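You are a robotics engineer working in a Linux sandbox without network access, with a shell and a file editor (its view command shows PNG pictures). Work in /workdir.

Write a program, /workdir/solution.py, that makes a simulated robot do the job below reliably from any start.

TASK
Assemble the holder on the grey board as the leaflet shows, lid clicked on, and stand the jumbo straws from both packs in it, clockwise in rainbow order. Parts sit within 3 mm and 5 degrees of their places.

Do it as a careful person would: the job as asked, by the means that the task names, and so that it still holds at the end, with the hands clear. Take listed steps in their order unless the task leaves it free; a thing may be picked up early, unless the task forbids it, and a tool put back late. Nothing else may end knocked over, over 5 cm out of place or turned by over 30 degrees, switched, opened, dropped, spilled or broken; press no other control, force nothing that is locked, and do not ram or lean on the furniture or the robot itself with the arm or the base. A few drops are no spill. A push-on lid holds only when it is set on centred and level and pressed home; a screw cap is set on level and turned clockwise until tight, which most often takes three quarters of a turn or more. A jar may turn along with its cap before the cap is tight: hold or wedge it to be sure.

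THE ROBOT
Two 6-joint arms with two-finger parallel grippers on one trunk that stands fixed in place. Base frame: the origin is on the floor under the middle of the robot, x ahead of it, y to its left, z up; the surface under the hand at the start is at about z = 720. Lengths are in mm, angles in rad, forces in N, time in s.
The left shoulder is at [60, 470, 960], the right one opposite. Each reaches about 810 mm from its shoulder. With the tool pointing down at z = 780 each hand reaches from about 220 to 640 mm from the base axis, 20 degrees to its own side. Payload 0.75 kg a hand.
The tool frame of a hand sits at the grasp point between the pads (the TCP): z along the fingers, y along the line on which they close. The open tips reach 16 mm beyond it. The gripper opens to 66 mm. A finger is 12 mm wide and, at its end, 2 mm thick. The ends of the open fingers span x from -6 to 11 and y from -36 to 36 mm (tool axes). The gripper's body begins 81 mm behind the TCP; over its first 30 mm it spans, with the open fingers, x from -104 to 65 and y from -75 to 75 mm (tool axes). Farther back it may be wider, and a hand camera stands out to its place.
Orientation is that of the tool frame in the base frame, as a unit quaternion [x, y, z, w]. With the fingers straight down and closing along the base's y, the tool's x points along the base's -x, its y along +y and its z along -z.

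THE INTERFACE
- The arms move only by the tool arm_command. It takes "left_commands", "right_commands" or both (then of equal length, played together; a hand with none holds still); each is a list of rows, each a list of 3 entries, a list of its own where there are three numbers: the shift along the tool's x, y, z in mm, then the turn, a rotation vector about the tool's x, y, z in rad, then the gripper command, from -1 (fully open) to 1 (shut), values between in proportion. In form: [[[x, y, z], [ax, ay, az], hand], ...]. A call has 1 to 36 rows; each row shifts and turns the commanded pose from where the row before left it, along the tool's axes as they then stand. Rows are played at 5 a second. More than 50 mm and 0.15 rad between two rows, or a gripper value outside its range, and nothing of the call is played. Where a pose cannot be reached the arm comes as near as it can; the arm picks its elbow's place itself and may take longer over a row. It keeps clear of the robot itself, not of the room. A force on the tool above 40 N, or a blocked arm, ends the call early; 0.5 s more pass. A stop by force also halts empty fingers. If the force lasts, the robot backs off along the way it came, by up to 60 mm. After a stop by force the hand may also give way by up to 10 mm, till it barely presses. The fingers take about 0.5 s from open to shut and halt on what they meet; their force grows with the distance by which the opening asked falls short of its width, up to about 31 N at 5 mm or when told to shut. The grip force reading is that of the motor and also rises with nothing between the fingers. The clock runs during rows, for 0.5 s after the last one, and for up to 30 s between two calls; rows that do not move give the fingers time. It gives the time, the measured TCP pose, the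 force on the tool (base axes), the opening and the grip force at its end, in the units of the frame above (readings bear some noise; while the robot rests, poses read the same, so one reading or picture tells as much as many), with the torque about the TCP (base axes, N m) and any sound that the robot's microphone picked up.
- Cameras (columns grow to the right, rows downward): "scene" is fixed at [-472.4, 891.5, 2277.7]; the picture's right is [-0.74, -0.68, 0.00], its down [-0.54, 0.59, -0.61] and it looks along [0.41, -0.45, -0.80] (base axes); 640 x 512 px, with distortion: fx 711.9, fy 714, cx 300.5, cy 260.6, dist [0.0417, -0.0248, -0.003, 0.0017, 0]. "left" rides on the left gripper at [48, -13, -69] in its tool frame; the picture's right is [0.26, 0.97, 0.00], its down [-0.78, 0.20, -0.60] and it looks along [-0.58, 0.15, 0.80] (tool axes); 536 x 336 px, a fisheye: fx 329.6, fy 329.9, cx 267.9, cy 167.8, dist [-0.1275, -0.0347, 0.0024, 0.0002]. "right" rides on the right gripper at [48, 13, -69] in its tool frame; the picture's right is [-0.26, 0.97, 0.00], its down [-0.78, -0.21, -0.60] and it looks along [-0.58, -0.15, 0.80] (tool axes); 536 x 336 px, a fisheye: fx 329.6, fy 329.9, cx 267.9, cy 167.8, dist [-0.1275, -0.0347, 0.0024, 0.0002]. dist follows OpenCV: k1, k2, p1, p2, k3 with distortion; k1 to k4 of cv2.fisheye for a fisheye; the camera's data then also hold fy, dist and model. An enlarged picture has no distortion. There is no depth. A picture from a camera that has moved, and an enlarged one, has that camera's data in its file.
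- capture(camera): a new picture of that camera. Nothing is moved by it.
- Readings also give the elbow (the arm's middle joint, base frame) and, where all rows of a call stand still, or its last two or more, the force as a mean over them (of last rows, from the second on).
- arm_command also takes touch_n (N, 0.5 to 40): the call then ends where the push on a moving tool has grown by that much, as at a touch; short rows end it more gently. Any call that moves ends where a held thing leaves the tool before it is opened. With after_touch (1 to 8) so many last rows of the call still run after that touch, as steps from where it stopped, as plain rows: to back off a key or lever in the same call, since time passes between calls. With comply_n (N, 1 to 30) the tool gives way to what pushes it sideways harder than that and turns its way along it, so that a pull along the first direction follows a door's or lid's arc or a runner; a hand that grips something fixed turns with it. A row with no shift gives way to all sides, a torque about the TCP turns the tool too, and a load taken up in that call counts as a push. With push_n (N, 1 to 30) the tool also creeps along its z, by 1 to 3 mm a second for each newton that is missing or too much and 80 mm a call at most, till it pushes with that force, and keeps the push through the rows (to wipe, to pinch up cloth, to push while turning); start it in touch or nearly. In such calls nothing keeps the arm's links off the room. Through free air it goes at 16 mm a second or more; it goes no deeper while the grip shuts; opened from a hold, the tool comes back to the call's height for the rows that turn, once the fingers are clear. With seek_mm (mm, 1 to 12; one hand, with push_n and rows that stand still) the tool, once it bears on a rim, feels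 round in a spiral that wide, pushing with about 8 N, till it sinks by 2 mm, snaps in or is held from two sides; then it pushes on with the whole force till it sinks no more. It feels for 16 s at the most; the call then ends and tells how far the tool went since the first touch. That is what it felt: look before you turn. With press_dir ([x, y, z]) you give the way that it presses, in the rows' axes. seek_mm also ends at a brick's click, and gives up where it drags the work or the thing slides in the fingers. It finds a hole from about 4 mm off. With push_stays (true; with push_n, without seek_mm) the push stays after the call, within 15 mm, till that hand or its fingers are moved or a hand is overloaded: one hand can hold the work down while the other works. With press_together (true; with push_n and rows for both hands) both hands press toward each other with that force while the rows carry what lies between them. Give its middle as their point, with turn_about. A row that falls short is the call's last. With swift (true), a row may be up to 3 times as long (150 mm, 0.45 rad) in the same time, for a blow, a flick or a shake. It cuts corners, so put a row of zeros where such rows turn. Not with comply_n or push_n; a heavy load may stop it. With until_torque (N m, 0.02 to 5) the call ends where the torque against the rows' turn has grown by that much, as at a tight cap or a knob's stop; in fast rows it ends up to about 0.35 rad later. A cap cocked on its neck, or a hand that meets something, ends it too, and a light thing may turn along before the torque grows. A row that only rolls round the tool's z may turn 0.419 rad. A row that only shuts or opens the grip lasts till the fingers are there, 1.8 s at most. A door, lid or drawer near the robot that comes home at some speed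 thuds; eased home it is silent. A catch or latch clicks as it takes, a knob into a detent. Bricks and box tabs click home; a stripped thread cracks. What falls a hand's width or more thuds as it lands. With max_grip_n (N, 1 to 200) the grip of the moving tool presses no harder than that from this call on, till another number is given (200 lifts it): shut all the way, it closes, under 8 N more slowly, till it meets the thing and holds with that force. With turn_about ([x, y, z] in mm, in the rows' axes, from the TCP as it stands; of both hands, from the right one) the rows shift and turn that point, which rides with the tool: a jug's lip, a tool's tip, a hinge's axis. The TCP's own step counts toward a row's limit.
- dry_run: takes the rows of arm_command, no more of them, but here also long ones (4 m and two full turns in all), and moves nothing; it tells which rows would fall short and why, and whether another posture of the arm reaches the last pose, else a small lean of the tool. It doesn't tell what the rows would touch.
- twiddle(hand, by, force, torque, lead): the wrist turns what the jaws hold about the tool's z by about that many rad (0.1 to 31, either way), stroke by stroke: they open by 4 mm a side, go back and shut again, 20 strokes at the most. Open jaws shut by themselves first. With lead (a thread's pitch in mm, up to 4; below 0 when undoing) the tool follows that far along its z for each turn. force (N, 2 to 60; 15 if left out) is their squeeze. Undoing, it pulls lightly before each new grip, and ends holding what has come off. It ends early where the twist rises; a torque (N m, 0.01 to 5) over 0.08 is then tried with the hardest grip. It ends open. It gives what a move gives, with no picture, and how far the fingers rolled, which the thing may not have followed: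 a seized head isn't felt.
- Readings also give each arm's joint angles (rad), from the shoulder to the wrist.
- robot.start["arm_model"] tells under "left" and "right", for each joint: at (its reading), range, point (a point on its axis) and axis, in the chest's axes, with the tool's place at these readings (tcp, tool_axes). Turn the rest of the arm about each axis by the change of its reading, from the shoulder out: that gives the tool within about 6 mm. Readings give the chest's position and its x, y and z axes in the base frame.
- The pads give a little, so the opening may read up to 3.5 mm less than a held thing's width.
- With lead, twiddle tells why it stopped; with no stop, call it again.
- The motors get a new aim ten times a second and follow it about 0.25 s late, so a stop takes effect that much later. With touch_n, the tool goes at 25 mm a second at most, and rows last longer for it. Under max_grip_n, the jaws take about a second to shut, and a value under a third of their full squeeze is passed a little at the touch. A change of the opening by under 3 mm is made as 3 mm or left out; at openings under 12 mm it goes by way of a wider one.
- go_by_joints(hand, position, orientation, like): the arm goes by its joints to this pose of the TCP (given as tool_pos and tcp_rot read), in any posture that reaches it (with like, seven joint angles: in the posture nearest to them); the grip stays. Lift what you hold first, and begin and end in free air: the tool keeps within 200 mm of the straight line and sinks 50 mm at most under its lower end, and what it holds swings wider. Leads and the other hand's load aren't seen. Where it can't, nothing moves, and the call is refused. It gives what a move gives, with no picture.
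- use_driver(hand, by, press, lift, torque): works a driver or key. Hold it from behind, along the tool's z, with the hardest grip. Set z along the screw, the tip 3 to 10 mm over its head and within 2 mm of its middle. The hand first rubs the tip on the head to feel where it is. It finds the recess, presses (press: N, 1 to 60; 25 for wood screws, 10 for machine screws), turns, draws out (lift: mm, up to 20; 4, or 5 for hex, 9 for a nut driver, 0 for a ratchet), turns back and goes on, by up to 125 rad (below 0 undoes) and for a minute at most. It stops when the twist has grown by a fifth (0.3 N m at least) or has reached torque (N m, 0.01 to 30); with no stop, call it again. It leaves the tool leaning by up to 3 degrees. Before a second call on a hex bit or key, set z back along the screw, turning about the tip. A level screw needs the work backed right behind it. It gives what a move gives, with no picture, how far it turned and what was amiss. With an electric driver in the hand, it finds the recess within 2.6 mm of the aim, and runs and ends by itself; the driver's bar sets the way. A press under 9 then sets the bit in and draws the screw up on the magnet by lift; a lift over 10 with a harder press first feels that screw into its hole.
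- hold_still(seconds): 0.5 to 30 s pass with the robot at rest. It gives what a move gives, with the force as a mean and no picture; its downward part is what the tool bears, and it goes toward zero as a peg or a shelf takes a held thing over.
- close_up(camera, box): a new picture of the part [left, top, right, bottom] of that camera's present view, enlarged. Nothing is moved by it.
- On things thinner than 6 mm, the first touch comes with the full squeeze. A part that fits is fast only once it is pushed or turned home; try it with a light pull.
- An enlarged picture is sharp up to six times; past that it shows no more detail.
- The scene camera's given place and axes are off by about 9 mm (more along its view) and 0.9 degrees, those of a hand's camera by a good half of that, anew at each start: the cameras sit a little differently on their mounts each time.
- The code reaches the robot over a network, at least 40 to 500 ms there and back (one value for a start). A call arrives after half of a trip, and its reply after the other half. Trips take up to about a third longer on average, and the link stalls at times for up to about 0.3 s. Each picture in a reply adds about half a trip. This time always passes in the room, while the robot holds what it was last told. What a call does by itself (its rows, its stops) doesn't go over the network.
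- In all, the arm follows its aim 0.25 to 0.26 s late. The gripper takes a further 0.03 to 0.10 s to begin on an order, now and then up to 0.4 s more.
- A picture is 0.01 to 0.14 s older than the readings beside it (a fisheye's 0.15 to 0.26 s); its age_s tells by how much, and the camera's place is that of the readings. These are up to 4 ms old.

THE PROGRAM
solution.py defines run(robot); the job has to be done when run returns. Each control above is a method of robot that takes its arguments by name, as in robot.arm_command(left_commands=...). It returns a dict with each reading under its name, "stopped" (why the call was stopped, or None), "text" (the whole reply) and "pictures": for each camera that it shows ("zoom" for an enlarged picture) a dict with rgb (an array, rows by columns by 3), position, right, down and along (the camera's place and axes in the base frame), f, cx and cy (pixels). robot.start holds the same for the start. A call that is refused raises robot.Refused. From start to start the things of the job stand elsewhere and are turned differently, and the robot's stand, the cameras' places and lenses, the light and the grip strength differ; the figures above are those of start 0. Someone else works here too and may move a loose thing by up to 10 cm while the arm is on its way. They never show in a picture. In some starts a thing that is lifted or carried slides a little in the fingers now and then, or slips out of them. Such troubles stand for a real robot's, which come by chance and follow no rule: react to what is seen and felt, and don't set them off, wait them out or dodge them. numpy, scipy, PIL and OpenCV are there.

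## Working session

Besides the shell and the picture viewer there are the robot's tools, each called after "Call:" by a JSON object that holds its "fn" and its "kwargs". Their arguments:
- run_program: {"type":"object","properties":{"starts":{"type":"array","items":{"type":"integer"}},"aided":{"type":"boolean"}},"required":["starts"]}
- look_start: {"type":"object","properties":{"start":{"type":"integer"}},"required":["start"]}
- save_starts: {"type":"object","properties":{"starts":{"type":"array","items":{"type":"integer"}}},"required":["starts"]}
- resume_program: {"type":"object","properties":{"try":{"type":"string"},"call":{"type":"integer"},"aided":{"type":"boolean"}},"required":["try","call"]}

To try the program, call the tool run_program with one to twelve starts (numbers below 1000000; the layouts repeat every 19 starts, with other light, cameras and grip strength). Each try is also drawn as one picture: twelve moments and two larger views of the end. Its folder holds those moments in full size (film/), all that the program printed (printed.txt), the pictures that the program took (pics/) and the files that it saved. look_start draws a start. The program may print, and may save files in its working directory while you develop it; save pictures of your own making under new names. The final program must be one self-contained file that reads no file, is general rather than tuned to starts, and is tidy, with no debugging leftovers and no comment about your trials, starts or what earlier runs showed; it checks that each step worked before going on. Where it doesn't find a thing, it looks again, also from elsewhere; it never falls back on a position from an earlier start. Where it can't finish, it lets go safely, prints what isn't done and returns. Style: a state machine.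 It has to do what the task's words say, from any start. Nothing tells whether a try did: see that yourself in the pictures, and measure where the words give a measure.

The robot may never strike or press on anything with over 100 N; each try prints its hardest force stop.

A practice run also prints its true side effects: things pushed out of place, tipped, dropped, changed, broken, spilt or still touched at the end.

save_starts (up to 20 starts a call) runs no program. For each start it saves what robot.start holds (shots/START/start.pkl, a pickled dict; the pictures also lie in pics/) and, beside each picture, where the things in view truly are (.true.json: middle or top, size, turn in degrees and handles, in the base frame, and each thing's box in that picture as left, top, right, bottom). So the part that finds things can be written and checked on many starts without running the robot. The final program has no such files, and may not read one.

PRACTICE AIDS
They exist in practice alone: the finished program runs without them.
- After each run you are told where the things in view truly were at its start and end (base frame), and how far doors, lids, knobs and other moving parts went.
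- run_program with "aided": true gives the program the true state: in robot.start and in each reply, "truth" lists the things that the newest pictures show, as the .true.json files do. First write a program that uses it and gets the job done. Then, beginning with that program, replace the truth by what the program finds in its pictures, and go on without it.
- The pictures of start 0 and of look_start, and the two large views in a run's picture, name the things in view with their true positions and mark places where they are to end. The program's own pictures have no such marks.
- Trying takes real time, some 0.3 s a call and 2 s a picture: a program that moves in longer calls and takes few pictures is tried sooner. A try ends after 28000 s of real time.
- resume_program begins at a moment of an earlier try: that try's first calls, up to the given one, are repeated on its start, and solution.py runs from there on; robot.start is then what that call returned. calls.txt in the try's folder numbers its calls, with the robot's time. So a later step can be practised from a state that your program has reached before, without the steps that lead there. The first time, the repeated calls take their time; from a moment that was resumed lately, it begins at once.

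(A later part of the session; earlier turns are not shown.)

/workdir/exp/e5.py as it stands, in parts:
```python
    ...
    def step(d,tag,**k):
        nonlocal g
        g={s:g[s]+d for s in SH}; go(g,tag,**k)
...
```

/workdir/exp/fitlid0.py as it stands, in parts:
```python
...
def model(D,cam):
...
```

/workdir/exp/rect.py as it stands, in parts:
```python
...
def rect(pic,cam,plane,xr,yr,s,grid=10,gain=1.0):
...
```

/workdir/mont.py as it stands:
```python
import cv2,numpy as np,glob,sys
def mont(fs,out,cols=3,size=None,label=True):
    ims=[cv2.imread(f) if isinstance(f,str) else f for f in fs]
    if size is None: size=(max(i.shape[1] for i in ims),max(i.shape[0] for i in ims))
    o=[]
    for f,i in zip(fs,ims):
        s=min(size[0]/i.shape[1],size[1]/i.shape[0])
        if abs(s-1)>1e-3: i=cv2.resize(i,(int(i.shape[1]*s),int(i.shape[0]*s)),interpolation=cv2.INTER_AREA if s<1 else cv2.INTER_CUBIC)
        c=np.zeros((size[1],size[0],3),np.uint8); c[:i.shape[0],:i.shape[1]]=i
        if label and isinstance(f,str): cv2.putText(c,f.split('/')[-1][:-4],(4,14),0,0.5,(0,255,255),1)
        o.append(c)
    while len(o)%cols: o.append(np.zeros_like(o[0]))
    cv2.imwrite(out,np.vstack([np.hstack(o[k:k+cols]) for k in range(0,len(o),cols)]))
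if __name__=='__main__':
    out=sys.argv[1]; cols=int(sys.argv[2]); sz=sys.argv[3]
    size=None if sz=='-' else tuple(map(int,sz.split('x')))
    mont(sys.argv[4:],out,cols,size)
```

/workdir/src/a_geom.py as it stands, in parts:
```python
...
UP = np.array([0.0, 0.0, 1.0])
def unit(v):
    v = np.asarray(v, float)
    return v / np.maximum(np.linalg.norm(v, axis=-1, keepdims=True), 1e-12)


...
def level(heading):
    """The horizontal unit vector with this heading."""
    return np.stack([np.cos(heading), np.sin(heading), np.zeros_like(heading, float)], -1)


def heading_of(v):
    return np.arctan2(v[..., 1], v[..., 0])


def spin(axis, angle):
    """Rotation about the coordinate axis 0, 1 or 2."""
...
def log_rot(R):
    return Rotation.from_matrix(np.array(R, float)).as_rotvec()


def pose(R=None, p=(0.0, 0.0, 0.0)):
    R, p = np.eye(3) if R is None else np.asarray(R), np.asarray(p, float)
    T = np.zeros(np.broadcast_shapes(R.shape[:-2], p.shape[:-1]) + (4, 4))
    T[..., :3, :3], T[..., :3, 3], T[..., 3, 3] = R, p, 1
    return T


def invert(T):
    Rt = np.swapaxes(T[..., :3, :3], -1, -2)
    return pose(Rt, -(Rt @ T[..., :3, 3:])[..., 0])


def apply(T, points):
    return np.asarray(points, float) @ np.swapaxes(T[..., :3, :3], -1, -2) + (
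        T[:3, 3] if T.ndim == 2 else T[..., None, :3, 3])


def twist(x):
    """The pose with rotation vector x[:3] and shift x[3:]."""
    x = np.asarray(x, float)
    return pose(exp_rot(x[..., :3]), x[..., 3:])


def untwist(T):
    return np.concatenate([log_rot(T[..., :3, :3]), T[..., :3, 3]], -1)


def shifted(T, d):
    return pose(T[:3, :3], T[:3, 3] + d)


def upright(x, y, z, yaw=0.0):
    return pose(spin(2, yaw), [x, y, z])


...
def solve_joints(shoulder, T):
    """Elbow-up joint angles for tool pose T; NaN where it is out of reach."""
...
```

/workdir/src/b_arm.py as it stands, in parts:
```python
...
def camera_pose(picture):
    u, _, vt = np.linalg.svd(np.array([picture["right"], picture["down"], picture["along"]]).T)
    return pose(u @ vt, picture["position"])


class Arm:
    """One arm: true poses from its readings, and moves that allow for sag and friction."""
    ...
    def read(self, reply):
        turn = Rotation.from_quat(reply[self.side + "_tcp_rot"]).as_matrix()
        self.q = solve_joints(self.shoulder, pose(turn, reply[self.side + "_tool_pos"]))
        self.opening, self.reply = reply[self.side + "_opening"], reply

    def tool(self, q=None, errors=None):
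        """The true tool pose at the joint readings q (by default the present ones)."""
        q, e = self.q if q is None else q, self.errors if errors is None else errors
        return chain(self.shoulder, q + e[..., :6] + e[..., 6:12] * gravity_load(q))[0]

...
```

```bash
cd /workdir && cat > src/c_vision.py <<'E'


# ------------------------------------------------------------------ vision
# A model gives, for an eye in the thing's own frame, a list of edges (points, tangents,
# channel). The channel's value is higher on the left of the tangent, as the eye sees it.

# Hue in degrees, and how far off it a pixel may be.
HUES = {"red": (1, 17), "orange": (23, 17), "yellow": (52, 22), "green": (143, 28),
        "blue": (216, 28), "purple": (265, 30), "holder": (105, 75), "amber": (40, 35)}


class View:
    """A hand camera's enlarged picture and the pose it was taken from."""

    def __init__(self, arm, picture):
        self.arm, self.f, self.centre = arm, picture["f"], np.array([picture["cx"], picture["cy"]])
        self.q = solve_joints(arm.shoulder, camera_pose(picture) @ invert(arm.mount))
        self.cam = arm.tool(self.q) @ arm.eye()
        rgb = cv2.GaussianBlur(picture["rgb"].astype(np.float32), (0, 0), 1.0)
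        self.rgb = rgb / (cv2.GaussianBlur(rgb.mean(2), (0, 0), 10)[..., None] + 15)
        self.free, self.channels = self.past_fingers(), {}

    def past_fingers(self):
        """The pixels that the camera's own fingers leave free."""
        height, width = self.rgb.shape[:2]
        u, v = np.meshgrid(np.linspace(0, width, 90), np.linspace(0, height, 90))
        eye = self.arm.eye()
        rays = np.dstack([(np.dstack([u, v]) - self.centre) / self.f, np.ones_like(u)]) @ eye[:3, :3].T
        blocked = np.zeros(u.shape, bool)
        for z in np.linspace(-50, 18, 18):
            p = eye[:3, 3] + rays * ((z - eye[2, 3]) / np.maximum(rays[..., 2:], 0.05))
            taper, out = 0.39 * (18 - z), np.abs(p[..., 1]) - self.arm.opening / 2
            blocked |= (np.abs(p[..., 0]) < 7 + taper) & (out > -1.5) & (out < 4 + taper)
        free = cv2.resize((~blocked).astype(np.float32), (width, height)) > 0.9
        return np.pad(free[3:-3, 3:-3], 3).astype(np.float32)

    def channel(self, name):
        """Brightness, or how much there is of a colour; a leading minus turns it over."""
        if name.startswith("-"):
            return -self.channel(name[1:])
        if name not in self.channels:
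            if name == "light":
                self.channels[name] = self.rgb.mean(2)
            else:
                r, g, b = self.rgb.transpose(2, 0, 1)
                hue, width = np.radians(HUES[name])
                chroma = (r - (g + b) / 2 + 0.866j * (g - b)) * np.exp(-1j * hue)
                off = np.maximum(np.abs(chroma.imag) - 0.4 * np.tan(width) * chroma.real, 0)
                self.channels[name] = np.clip(
                    chroma.real - off / (0.6 * np.tan(width)), 0, None).astype(np.float32)
        return self.channels[name]

    def pixels(self, X):
        """Pixels of points given in the camera's frame."""
        return X[..., :2] * (self.f / np.maximum(X[..., 2:], 1.0)) + self.centre

    def values(self, image, pixels):
        return cv2.remap(image, pixels.astype(np.float32).reshape(len(pixels), -1, 2), None,
                         cv2.INTER_LINEAR).reshape(pixels.shape[:-1])


def hidden(points, eye, cylinders):
    """Which points the cylinders (pose, radius, length along z) hide from the eye."""
    out = np.zeros(len(points), bool)
    for T, radius, length in cylinders:
        p = apply(invert(T), points)
        d = apply(invert(T), eye) - p
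        ends = np.sort((np.array([0.0, length]) - p[:, 2:]) / np.where(d[:, 2:] == 0, 1e-9, d[:, 2:]))
        first, last = np.maximum(ends[:, 0], 0), np.minimum(ends[:, 1], 1)
        s = np.clip(-(p * d)[:, :2].sum(1) / ((d[:, :2] ** 2).sum(1) + 1e-9), first, last)
        out |= (first < last) & (np.linalg.norm((p + s[:, None] * d)[:, :2], axis=1) < radius)
    return out


def circle(radius, z, count, centres=((0, 0),)):
    """Points, outward normals and tangents of circles about the z axis or other centres."""
    out = level(np.arange(count) * 2 * np.pi / count)
    points = np.concatenate([out * radius + [x, y, z] for x, y in centres])
    out = np.tile(out, (len(centres), 1))
    return points, out, np.cross(UP, out)


def ring(radius, count, turn=0.0):
    return radius * level(turn + np.arange(count) * 2 * np.pi / count)[:, :2]


def stroke(a, b, count, channel):
    s = (np.arange(count)[:, None] + 0.5) / count
    return (1 - s) * a + s * b, np.tile(unit(np.subtract(b, a)), (count, 1)), channel


def rim(eye, radius, z, top, count, channel):
    """The arc of a cylinder's top or bottom end that belongs to its silhouette."""
    points, out, along = circle(radius, z, count)
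    sight = unit(eye - points)
    keep = (sight * out).sum(1) * (1 if (eye[2] > z) == top else -1) < 0.05
    return points[keep], along[keep] * np.sign(eye[2] - z), channel


def flanks(eye, radius, low, high, count, channel):
    """The two straight sides of a cylinder's silhouette."""
    span = np.hypot(eye[0], eye[1])
    if span < 1.2 * radius:
        return []
    right, left = radius * level(heading_of(eye) + np.array([1, -1]) * np.arccos(radius / span))
    return [stroke(right + low * UP, right + high * UP, count, channel),
            stroke(left + high * UP, left + low * UP, count, channel)]


def without(edges, eye, cylinders):
    seen = [~hidden(points, eye, cylinders) for points, _, _ in edges]
    return [(p[keep], t[keep], channel) for (p, t, channel), keep in zip(edges, seen)]


def sweep(view, model, start, reach, step, turns=(0.0,), gap=2.5):
    """Slide and turn a model over the level plane. Gives the best pose and its score (0 to 1)."""
    grid = np.arange(-(reach // step), reach // step + 1) * step
    shifts = np.array([[x, y, 0] for x in grid for y in grid])
    blur = 0.4 * step * view.f / np.linalg.norm(start[:3, 3] - view.cam[:3, 3])
    images, best = {}, (start, 0.0)
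    for turn in turns:
        T = pose(spin(2, turn) @ start[:3, :3], start[:3, 3])
        eye, total, seen, count = apply(invert(T), view.cam[:3, 3]), 0.0, 0.0, 0
        for points, tangents, channel in model(eye):
            if channel not in images:
                images[channel] = cv2.GaussianBlur(view.channel(channel), (0, 0), blur)
            points, tangents = points[::3], tangents[::3]
            if len(points):
                out = gap * unit(np.cross(tangents, eye - points))
                inner, outer = (view.pixels(apply(invert(view.cam) @ T, points + s * out)
                                            + (shifts @ view.cam[:3, :3])[:, None]) for s in (-1, 1))
                free = view.values(view.free, inner) * view.values(view.free, outer)
                drop = view.values(images[channel], inner) - view.values(images[channel], outer)
                total += (free * np.tanh(drop / 0.2)).sum(1)
                seen, count = seen + free.sum(1), count + len(points)
        score = total / np.maximum(seen, 0.7 * count)
        if score.max() > best[1]:
            best = shifted(T, shifts[score.argmax()]), score.max()
    return best


def match_edges(view, model, T, cylinders, reach):
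    """Look for each visible edge point within reach mm of where the pose T puts it.

    Gives, for each edge, the offsets found in pixels and their slopes by the pose's twist,
    and the number of points that should have been seen."""
    M, found, expected = invert(view.cam) @ T, [], 0
    for points, tangents, channel in model(invert(M)[:3, 3]):
        X = apply(M, points)
        keep = (X[:, 2] > 20) & ~hidden(apply(T, points), view.cam[:3, 3], cylinders)
        if keep.any():
            keep &= view.values(view.free, view.pixels(X)) > 0.99
        if not keep.any():
            continue
        points, X, expected = points[keep], X[keep], expected + keep.sum()
        normal = unit(np.cross(X, tangents[keep] @ M[:3, :3].T)[:, :2])
        half = np.ceil(max(reach * view.f / X[:, 2].mean(), 2.0))
        s = np.arange(-half - 1.5, half + 2, 0.5)
        profile = view.values(view.channel(channel), view.pixels(X)[:, None] + normal[:, None] * s[:, None])
        drop, s = profile[:, :-4] - profile[:, 4:], s[2:-2]
        peak = (drop[:, 1:-1] >= drop[:, :-2]) & (drop[:, 1:-1] > drop[:, 2:]) & (drop[:, 1:-1] > 0.035)
        k = 1 + (peak * drop[:, 1:-1] * np.exp(-(s[1:-1] / half) ** 2)).argmax(1)
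        a, b, c = (drop[np.arange(len(k)), k + i] for i in (-1, 0, 1))
        offset = s[k] + 0.25 * (c - a) / np.maximum(2 * b - a - c, 1e-6)
        slope = np.c_[normal, -(normal * X[:, :2]).sum(1) / X[:, 2]] * view.f / X[:, 2:] @ M[:3, :3]
        good = peak.any(1)
        found.append((offset[good], np.c_[np.cross(points, slope), slope][good], half))
    return found, expected


class Fit:
    """A model's pose fitted to its edges in some views, starting from a guess.

    spread: how far the guess may be off, as a twist in the thing's frame. share: the part of
    the visible edge points that were found. weight: the pictures' information on the twist."""

    def __init__(self, views, model, guess, spread, cylinders=(), reach=4.0):
        self.T, prior = guess, np.diag(np.asarray(spread, float) ** -2)
        for scale in (1, 1, 0.7, 0.5, 0.3, 0.2, 0.1, 0.05):
            matches = [match_edges(v, model, self.T, cylinders, reach * scale) for v in views]
            edges = [edge for found, _ in matches for edge in found]
            self.expected, self.count = sum(n for _, n in matches), 0
            self.weight = np.zeros((6, 6))
            if edges:
                self.improve(edges, prior, untwist(invert(guess) @ self.T))
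        self.share = self.count / max(self.expected, 1)

    def improve(self, edges, prior, gone):
        """One robust step. Each edge may also seem a little wider or narrower than it is."""
        sizes = [len(offset) for offset, _, _ in edges]
        offset = np.concatenate([edge[0] for edge in edges])
        J = np.c_[np.concatenate([edge[1] for edge in edges]), np.repeat(np.eye(len(edges)), sizes, 0)]
        scale, x = np.repeat([edge[2] for edge in edges], sizes), np.zeros(J.shape[1])
        for shrink in (1.0, 0.6, 0.4, 0.3, 0.3):
            w = 1 / (1 + ((offset - J @ x) / (shrink * scale)) ** 2) ** 2 / (0.3 * scale) ** 2
            H, g = J.T @ (w[:, None] * J), J.T @ (w * offset)
            H[6:, 6:] += np.eye(len(edges)) / 0.6 ** 2
            self.weight = H[:6, :6] - H[:6, 6:] @ np.linalg.solve(H[6:, 6:], H[6:, :6])
            H[:6, :6] += prior
            g[:6] -= prior @ gone
            x = np.linalg.solve(H, g)
        self.T = self.T @ twist(x[:6])
        self.count = int((np.abs(offset - J @ x) < 1.2).sum())
E
cat > src/d_things.py <<'E'


# -------------------------------------------------------------- the things
# Round things have z along their axis. The cup's origin is in its rim, the lid's in its top
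# face, the insert's in its disc's top, a straw's at the end that is gripped (z runs to its tip).

TABLE, BOARD = 720.0, 6.0
CUP_HEIGHT, LID_HEIGHT, DISC_HEIGHT = 105.0, 21.0, 8.0
HOLES = ring(36.23, 12)
DOTS = np.concatenate([ring(16.0, 10), ring(26.0, 16), ring(36.0, 22)])
STRAW_LENGTH, STRAW_RADIUS = 210.0, 6.0
FLOWER = (upright(0, 0, 0), 15.5, 18.0)
STEM = ((upright(0, 0, 0), 5.0, 60.0), (upright(0, 0, 59), 9.5, 22.0))


def cup_edges(eye):
    outer, _, along = circle(50.0, 0.0, 90)
    return [(outer, along, "holder"), (outer * 47 / 50, along, "-light")]


def cup_outline(eye):
    points, _, along = circle(48.0, 0.0, 90)
    return [(points, along, "holder")]


def lid_outline(eye):
    """What looks the same however the lid is turned."""
    flower, _, along = circle(13.0, 16.0, 36)
    sides = [rim(eye, 53.5, -2.1, True, 90, "holder"), rim(eye, 53.5, -LID_HEIGHT, False, 90, "holder")]
    return without(sides, eye, [FLOWER]) + [(flower, along, "light"), (flower * [.45, .45, 1.1], along, "yellow")]


def lid_edges(eye):
    bores, out, along = circle(6.71, -1.2, 18, HOLES)
    sight = unit(eye - bores)
    clear = (sight * out).sum(1) < 0.8 * sight[:, 2]
    corners = np.c_[np.stack([ring(12.05, 12), ring(14.27, 12, np.pi / 12)], 1).reshape(24, 2), np.full(24, 16.2)]
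    sides = np.roll(corners, -1, 0) - corners
    away = (np.cross(sides, UP) * (eye - corners)).sum(1) < 0
    flat = [(bores[clear], along[clear], "-holder"), rim(eye, 53.5, -2.13, True, 90, "holder")]
    return without(flat, eye, [FLOWER]) + [((corners + sides / 2)[away], unit(sides)[away], "-holder")]


def disc_outline(eye):
    points, _, along = circle(42.5, 0.0, 90)
    return without([(points, along, "light")], eye, STEM)


def disc_edges(eye):
    points, _, along = circle(1.75, 0.0, 6, DOTS)
    return disc_outline(eye) + without([(points, along, "-light")], eye, STEM)


def straw_model(colour, first=0.0, last=STRAW_LENGTH):
    """The silhouette of a straw between two places along it."""
    def edges(eye):
        ends = [rim(eye, STRAW_RADIUS, z, z > 0, 24, colour) for z in (first, last) if z in (0, STRAW_LENGTH)]
        return ends + flanks(eye, STRAW_RADIUS, first, last, int((last - first) / 3), colour)
    return edges


def lying(x, y, z, heading):
    """A level straw's pose: x up, z toward heading."""
    return pose(spin(2, heading + np.pi) @ spin(1, -np.pi / 2), [x, y, z])
E
cat > exp/dev.py <<'E'
import pickle,glob,os,time
for f in sorted(glob.glob('/workdir/src/[a-f]_*.py')): exec(compile(open(f).read(),f,'exec'))
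exec(open('/workdir/mont.py').read().split("if __name__")[0])
np.set_printoptions(precision=2,suppress=True,linewidth=200)
class Still:
    def __init__(s,start): s.start=start
def draw(view,pic,model,T,cyl=(),im=None,gain=1.0):
    im=np.clip(pic['rgb'][...,::-1]*gain,0,255).astype('u1').copy() if im is None else im
    M=invert(view.cam)@T
    for P,t,c in model(invert(M)[:3,3]):
        if not len(P): continue
        P=P[~hidden(apply(T,P),view.cam[:3,3],cyl)]
        for u in view.pixels(apply(M,P)):
            if np.abs(u).max()<5000: cv2.circle(im,tuple(int(round(x*16)) for x in u),14,(255,0,255) if c[0]!='-' else (255,255,0),-1,cv2.LINE_AA,4)
    cs,_=cv2.findContours((view.free>.5).astype('u1'),cv2.RETR_LIST,cv2.CHAIN_APPROX_NONE); cv2.drawContours(im,cs,-1,(0,128,255),1)
    return im
E
cat > exp/t1.py <<'E'
exec(open('exp/dev.py').read())
D=pickle.load(open('runs/011_start7/log.pkl','rb')); L=D['log']; A={s:Arm(Still(D['start']),s) for s in ('left','right')}
ims=[]
def go(i,coarse,fine,T0,turns,gap=2.5):
    l=L[i]; v=View(A[l['side']],l['pic']); t=time.time()
    T,sc=sweep(v,coarse,T0,110,3.0,gap=gap); t1=time.time()
    f=Fit([v],coarse,T,[.04,.04,.01,20,20,20]); T=f.T
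    if turns is not None: T,s2=sweep(v,fine,T,1,1.0,turns,gap=1.5)
    else: s2=0
    f=Fit([v],fine,T,[.05,.05,.05,10,10,20],reach=2.5)
    print(i,l['tag'],'score %.2f %.2f'%(sc,s2),f.T[:3,3],np.degrees(log_rot(f.T[:3,:3])),'share %.2f n %d'%(f.share,f.expected),'t %.2f %.2f'%(t1-t,time.time()-t1),'sd',np.sqrt(np.diag(np.linalg.inv(f.weight+1e-6*np.eye(6))))*[1000,1000,1000,1,1,1])
    ims.append(draw(v,l['pic'],fine,f.T,gain=1.5)); return v,f
for i in (6,7,9): go(i,disc_outline,disc_outline,upright(480,-150,734),None)
for i in (8,9,12): go(i,cup_outline,cup_edges,upright(480,-20,831),None)
go(9,lid_outline,lid_edges,upright(480,120,747),np.radians(np.arange(0,30,2.)))
for st,lid in ((5,[400,150,747]),(0,[350,150,747])):
    D=pickle.load(open(f'runs/007_start{st}/log.pkl','rb')); L=[l for l in D['log'] if l['tag']=='lid']; A={s:Arm(Still(D['start']),s) for s in ('left','right')}
    for i in range(len(L)):
        go(i,lid_outline,lid_edges,upright(*lid),np.radians(np.arange(0,30,2.)))
        if i!=13: ims.pop()
mont(ims,'v/m.png',3)
E
python3 exp/t1.py
```

```text
6 insert top score 0.85 0.00 [ 461.28 -165.6   734.27] [ 0.29  0.05 -0.  ] share 1.00 n 81 t 0.03 0.01 sd [      3.64       4.2  1000000.         0.38       0.09       1.04]
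7 insert side score 0.85 0.00 [ 458.4  -166.62  734.89] [-0.87 -0.68  0.  ] share 0.99 n 86 t 0.02 0.01 sd [      2.19       2.53 1000000.         0.66       0.44       0.98]
9 leaflet score 0.96 0.00 [ 474.05 -169.99  740.77] [-1.56 -0.84 -0.  ] share 1.00 n 84 t 0.02 0.01 sd [     13.93      12.52 1000000.         1.42       0.9        5.05]
8 cup score 0.71 0.00 [463.93 -29.18 825.36] [-0.43 -0.15  0.  ] share 0.92 n 180 t 0.02 0.02 sd [      1.53       1.68 1000000.         0.36       0.29       0.64]
9 leaflet score 0.81 0.00 [472.33 -34.17 824.52] [-0.43 -0.66  0.  ] share 0.82 n 180 t 0.02 0.02 sd [      7.15       7.09 1000000.         0.81       0.45       2.35]
12 leaflet score 0.75 0.00 [460.24 -46.14 828.05] [-2.09  2.02  0.  ] share 0.78 n 180 t 0.02 0.02 sd [      4.06       3.73 1000000.         1.34       1.15       1.84]
9 leaflet score 0.91 0.89 [469.15 101.55 741.03] [-1.14 -0.67  1.61] share 1.00 n 282 t 0.04 0.04 sd [4.43 4.33 2.01 0.22 0.37 0.75]
0 lid score 0.96 0.98 [441.45 181.81 751.89] [ 1.27 -0.85 21.81] share 1.00 n 320 t 0.05 0.04 sd [2.02 2.2  0.55 0.02 0.02 0.12]
1 lid score 0.94 0.98 [439.78 181.88 751.88] [ 1.27 -0.8  21.59] share 1.00 n 317 t 0.04 0.04 sd [1.76 1.86 0.54 0.02 0.02 0.09]
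2 lid score 0.93 0.98 [440.7  181.86 752.2 ] [ 1.24 -0.74 21.76] share 1.00 n 321 t 0.04 0.04 sd [1.9  2.1  0.55 0.02 0.02 0.11]
3 lid score 0.97 0.98 [441.67 182.75 751.72] [ 1.31 -0.74 22.11] share 1.00 n 320 t 0.04 0.04 sd [2.3  2.61 0.58 0.03 0.02 0.15]
4 lid score 0.97 0.98 [441.32 182.75 751.64] [ 1.29 -0.9  21.88] share 1.00 n 320 t 0.04 0.04 sd [2.12 2.25 0.55 0.02 0.02 0.12]
5 lid score 0.94 0.98 [443.55 176.44 753.54] [ 1.8  -0.91 21.85] share 1.00 n 320 t 0.04 0.04 sd [1.94 2.13 0.55 0.02 0.02 0.11]
6 lid score 0.85 0.97 [441.08 170.12 755.1 ] [ 2.33 -1.31 21.66] share 0.99 n 321 t 0.04 0.04 sd [1.97 1.89 0.54 0.02 0.02 0.11]
7 lid score 0.90 0.96 [434.81 172.75 752.14] [ 2.18 -1.89 21.17] share 1.00 n 284 t 0.04 0.04 sd [1.18 1.19 0.64 0.02 0.06 0.11]
8 lid score 0.85 0.96 [437.62 175.01 754.71] [ 2.3  -1.61 21.03] share 0.99 n 287 t 0.04 0.04 sd [1.21 1.19 0.66 0.04 0.06 0.11]
9 lid score 0.82 0.94 [438.7  177.52 757.64] [ 2.1  -1.45 21.21] share 0.95 n 285 t 0.04 0.04 sd [1.31 1.31 0.71 0.07 0.03 0.13]
10 lid score 0.72 0.88 [434.68 171.58 757.58] [ 2.37 -1.99 20.82] share 1.00 n 227 t 0.04 0.04 sd [1.1  1.13 0.88 0.09 0.07 0.12]
11 lid score 0.85 0.93 [428.62 171.29 752.46] [ 2.14 -1.96 20.98] share 0.90 n 208 t 0.04 0.04 sd [1.26 1.   0.88 0.04 0.12 0.11]
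12 lid score 0.93 0.94 [428.7  174.97 749.25] [ 1.9  -2.29 21.05] share 0.88 n 207 t 0.04 0.04 sd [1.22 1.06 0.89 0.06 0.12 0.11]
13 lid score 0.89 0.96 [438.   172.52 753.66] [ 2.55 -1.86 21.35] share 1.00 n 297 t 0.04 0.04 sd [1.52 1.48 0.6  0.02 0.05 0.12]
14 lid score 0.89 0.97 [440.22 176.31 753.39] [ 2.2  -1.32 21.67] share 1.00 n 298 t 0.04 0.04 sd [1.54 1.52 0.62 0.03 0.04 0.12]
15 lid score 0.95 0.98 [438.52 183.83 752.75] [ 1.23 -0.98 21.84] share 1.00 n 320 t 0.04 0.04 sd [1.85 1.97 0.56 0.03 0.02 0.12]
16 lid score 0.89 0.97 [431.77 183.74 752.3 ] [ 0.96 -1.61 21.47] share 1.00 n 319 t 0.04 0.04 sd [2.   1.78 0.58 0.02 0.03 0.11]
17 lid score 0.89 0.96 [428.9  181.98 752.45] [ 0.88 -1.8  21.44] share 1.00 n 319 t 0.04 0.04 sd [1.93 1.72 0.56 0.02 0.03 0.11]
18 lid score 0.95 0.98 [438.6  183.87 752.49] [ 1.24 -1.05 21.53] share 1.00 n 320 t 0.04 0.04 sd [1.9  1.99 0.57 0.03 0.02 0.12]
19 lid score 0.96 0.98 [441.36 181.98 751.86] [ 1.28 -0.81 21.67] share 1.00 n 321 t 0.04 0.04 sd [1.93 2.13 0.56 0.02 0.02 0.12]
0 lid score 0.95 0.98 [333.48 195.45 745.68] [ 0.25 -0.76  1.02] share 1.00 n 321 t 0.04 0.04 sd [2.15 2.2  0.55 0.02 0.02 0.12]
1 lid score 0.92 0.97 [332.31 195.08 745.77] [ 0.21 -0.76  0.9 ] share 1.00 n 320 t 0.04 0.04 sd [1.84 1.78 0.54 0.02 0.02 0.09]
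2 lid score 0.95 0.98 [333.01 195.26 745.73] [ 0.18 -0.74  1.  ] share 1.00 n 321 t 0.04 0.04 sd [2.12 2.1  0.55 0.02 0.02 0.11]
3 lid score 0.94 0.98 [334.57 195.43 745.43] [ 0.21 -0.77  1.15] share 1.00 n 320 t 0.04 0.04 sd [2.62 2.65 0.58 0.02 0.02 0.15]
4 lid score 0.95 0.98 [333.6  195.29 745.73] [ 0.25 -0.75  1.04] share 1.00 n 321 t 0.04 0.04 sd [2.2  2.2  0.55 0.02 0.02 0.12]
5 lid score 0.94 0.97 [332.92 189.89 746.23] [ 0.18 -0.55  1.02] share 0.99 n 321 t 0.04 0.04 sd [2.14 2.45 0.56 0.02 0.02 0.12]
6 lid score 0.91 0.97 [328.27 186.52 746.86] [ 0.34 -0.34  0.94] share 0.98 n 320 t 0.04 0.04 sd [2.31 2.27 0.58 0.02 0.02 0.12]
7 lid score 0.97 0.94 [326.09 187.14 748.76] [ 0.53 -0.55  0.62] share 0.96 n 288 t 0.04 0.04 sd [1.34 1.35 0.68 0.02 0.07 0.12]
8 lid score 0.96 0.93 [331.1  188.11 749.88] [ 0.27 -0.74  0.68] share 0.95 n 289 t 0.04 0.04 sd [1.36 1.35 0.72 0.06 0.05 0.13]
9 lid score 0.95 0.95 [333.25 191.97 750.73] [ 0.43 -0.89  0.78] share 0.90 n 289 t 0.04 0.04 sd [1.41 1.4  0.75 0.08 0.02 0.14]
10 lid score 0.90 0.87 [330.45 187.38 752.95] [ 0.18 -1.04  0.43] share 0.92 n 237 t 0.04 0.04 sd [1.12 1.14 0.88 0.11 0.04 0.12]
11 lid score 0.91 0.88 [326.45 187.09 750.99] [ 0.45 -0.84  0.56] share 0.90 n 210 t 0.04 0.04 sd [1.29 1.15 0.95 0.08 0.11 0.12]
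12 lid score 0.92 0.89 [321.86 188.55 748.63] [ 0.51 -0.57  0.67] share 0.89 n 208 t 0.04 0.04 sd [1.32 1.05 0.93 0.03 0.14 0.12]
13 lid score 0.97 0.94 [326.27 187.14 748.25] [ 0.58 -0.42  0.83] share 0.96 n 298 t 0.04 0.04 sd [1.71 1.72 0.65 0.02 0.05 0.13]
14 lid score 0.97 0.96 [331.91 189.24 748.54] [ 0.33 -0.54  0.83] share 0.96 n 300 t 0.03 0.04 sd [1.7  1.78 0.64 0.04 0.03 0.13]
15 lid score 0.96 0.98 [333.24 196.99 746.62] [ 0.31 -0.88  0.94] share 1.00 n 319 t 0.04 0.04 sd [2.07 2.08 0.56 0.02 0.02 0.12]
16 lid score 0.97 0.97 [328.32 200.71 746.72] [ 0.62 -1.09  0.89] share 1.00 n 319 t 0.03 0.04 sd [2.15 1.87 0.57 0.02 0.03 0.12]
17 lid score 0.96 0.96 [325.73 200.26 746.75] [ 0.68 -1.05  0.88] share 1.00 n 320 t 0.05 0.04 sd [2.03 1.9  0.56 0.02 0.03 0.12]
18 lid score 0.96 0.98 [332.7  197.06 746.49] [ 0.35 -0.89  0.96] share 1.00 n 320 t 0.04 0.04 sd [2.07 2.03 0.56 0.02 0.02 0.12]
19 lid score 0.95 0.98 [333.48 195.39 745.89] [ 0.19 -0.79  1.02] share 1.00 n 321 t 0.04 0.04 sd [2.15 2.2  0.56 0.02 0.02 0.12]
```

View /workdir/v/m.png

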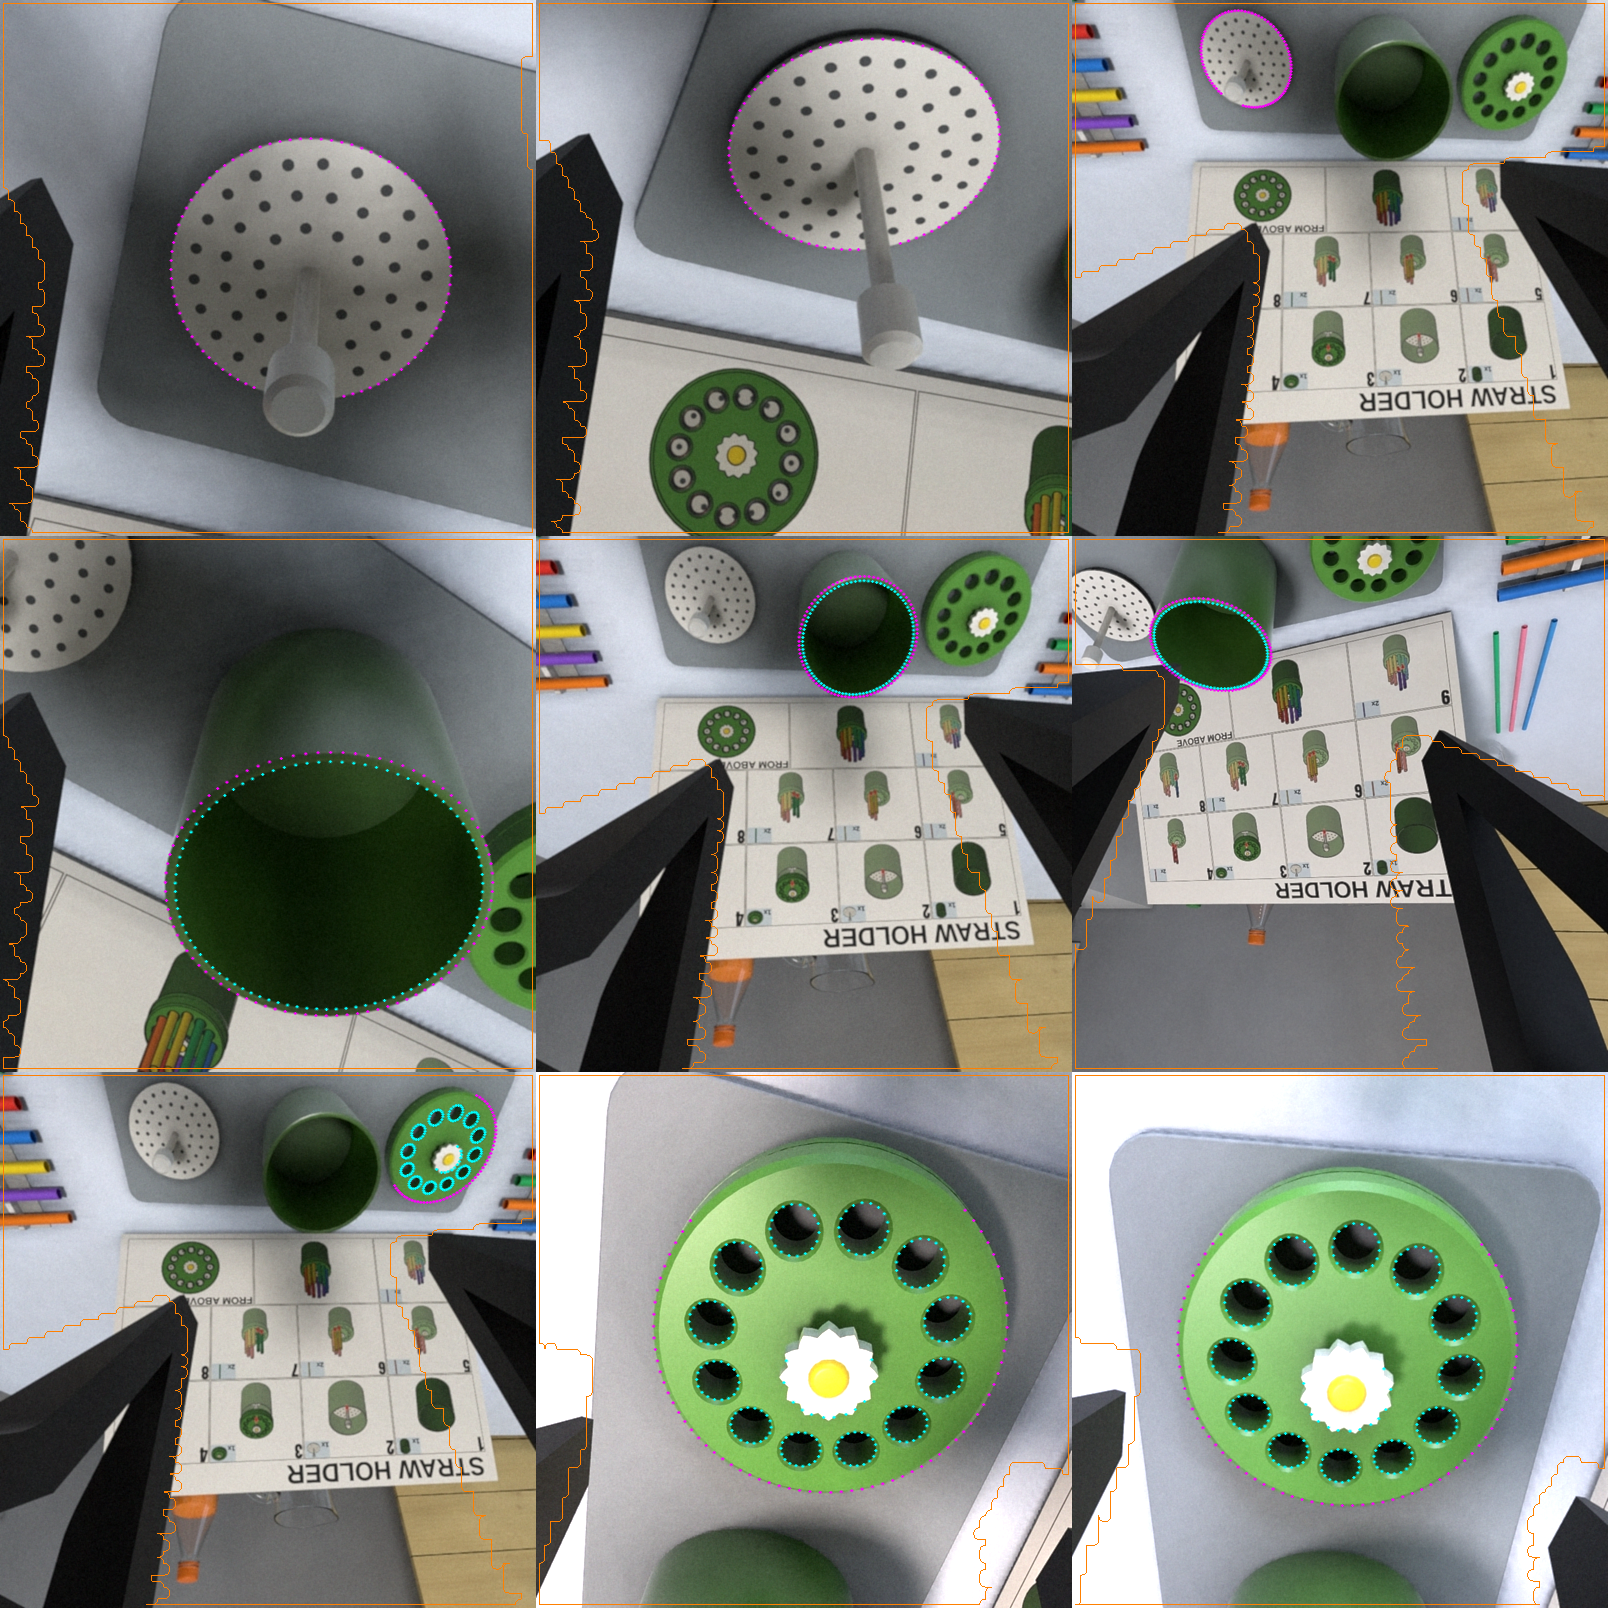

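```bash
cd /workdir && cat > exp/t2.py <<'E'
exec(open('exp/rect.py').read()); exec(open('exp/dev.py').read())
D=pickle.load(open('runs/011_start7/log.pkl','rb')); L=D['log']; A={s:Arm(Still(D['start']),s) for s in ('left','right')}
V=lambda i:View(A[L[i]['side']],L[i]['pic'])
ims=[]
for i in (6,7):
    v=V(i); T,sc=sweep(v,disc_outline,upright(480,-150,734,np.radians(-92)),110,3.0)
    for k in range(2): T=Fit([v],disc_outline,T,[.04,.04,.01,20,20,20]).T
    im=rect(L[i]['pic'],v.cam,T,(-50,50),(-50,50),8,grid=1000)
    g=im.mean(2).astype('f4'); m=(g<0.7*cv2.medianBlur(g.astype('u1'),71)).astype('u1'); n,l,st,ce=cv2.connectedComponentsWithStats(m)
    P=np.array([[c[0]/8-50,50-c[1]/8,s[4]/64] for c,s in zip(ce,st) if 6<s[4]/64<14]); r=np.hypot(P[:,0],P[:,1]); a=np.degrees(np.arctan2(P[:,1],P[:,0]))
    for lo,hi in ((10,20),(20,30),(30,40)):
        k=(r>lo)&(r<hi); print(r[k].mean().round(2),r[k].std().round(2),np.sqrt(P[k,2].mean()/np.pi).round(2),np.sort(a[k]).round(1))
    if i==7:
        e=apply(invert(T),v.cam[:3,3]); h=heading_of(e)
        ims.append(rect(L[i]['pic'],v.cam,T@pose(spin(2,h+np.pi/2)@spin(0,np.pi/2)),(-50,50),(-15,95),6,gain=1.5))
def six(eye):
    out=[]
    for k,c in enumerate(COL):
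        S=lying(0,(k-2.5)*28,0,0)
        for P,t,ch in straw_model(c,0,95)(apply(invert(S),eye)): out.append((apply(S,P),t@S[:3,:3].T,ch))
    return out
for i,COL,T0 in ((10,'blue orange green red purple yellow'.split(),upright(491,200,737,np.radians(88))),(11,'blue orange green red purple yellow'.split(),upright(491,200,737,np.radians(88))),(0,'green red blue yellow purple orange'.split(),upright(481,-310,737,np.radians(-87))),(5,'green red blue yellow purple orange'.split(),upright(481,-310,737,np.radians(-87)))):
    v=V(i); T,sc=sweep(v,six,T0,60,3.0,np.radians([-4,-2,0,2,4]))
    for k in range(2): f=Fit([v],six,T,[.03,.03,.03,20,20,20]); T=f.T
    print(i,sc,f.share,T[:3,3],np.degrees(log_rot(T[:3,:3])))
    if i in (10,0):
        ims.append(rect(L[i]['pic'],v.cam,T@upright(0,0,14),(-10,230),(-110,110),3,gain=1.5))
        ims.append(rect(L[i]['pic'],v.cam,T@upright(0,0,0),(-10,230),(-110,110),3,gain=1.5))
    if i==5: ims.append(rect(L[i]['pic'],v.cam,T@upright(0,-89,0)@pose(spin(0,np.pi/2)),(-10,170),(-60,100),4,gain=2))
mont(ims[1:3]+ims[3:4]+ims[5:],'v/m.png',2); mont(ims[:1],'v/m2.png',1)
E
python3 exp/t2.py
```

```text
15.73 0.12 1.67 [-175.7 -141.1 -104.8  -67.8  -31.3    5.    40.    76.   147.8]
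25.94 0.12 1.7 [-176.4 -153.8 -131.5 -109.1  -86.2  -63.4  -40.9  -18.4    4.3   26.9   49.2   71.4  138.7  160.9]
35.44 0.13 1.7 [-176.4 -160.  -143.7 -127.3 -110.9  -94.5  -77.9  -61.4  -45.   -28.6  -12.3    4.2   20.6   36.8   53.1   69.4   84.9  134.7  151.   167.2]
15.71 0.21 1.67 [-176.8 -141.4 -105.1  -68.1  -31.2    5.4   40.8   76.6  148. ]
25.93 0.21 1.68 [-176.5 -153.9 -131.6 -109.2  -86.3  -63.4  -40.8  -18.2    4.6   27.4   49.7   71.9   94.4  139.   161. ]
35.42 0.22 1.69 [-176.4 -160.  -143.7 -127.4 -111.   -94.5  -77.9  -61.4  -45.   -28.5  -12.     4.5   21.    37.3   53.5   69.8   86.1  102.5  135.1  151.1  167.3]
10 0.96553004 0.984304932735426 [499.3  186.63 746.05] [-4.16  1.13 88.44]
11 0.975119 0.87409200968523 [486.34 191.59 734.58] [-2.72  3.05 87.48]
0 0.9705635 0.9730941704035875 [ 492.21 -313.55  730.68] [  0.43  -2.1  -84.15]
5 0.9723101 0.9551569506726457 [ 484.16 -297.84  730.84] [  0.38  -1.37 -83.49]
```

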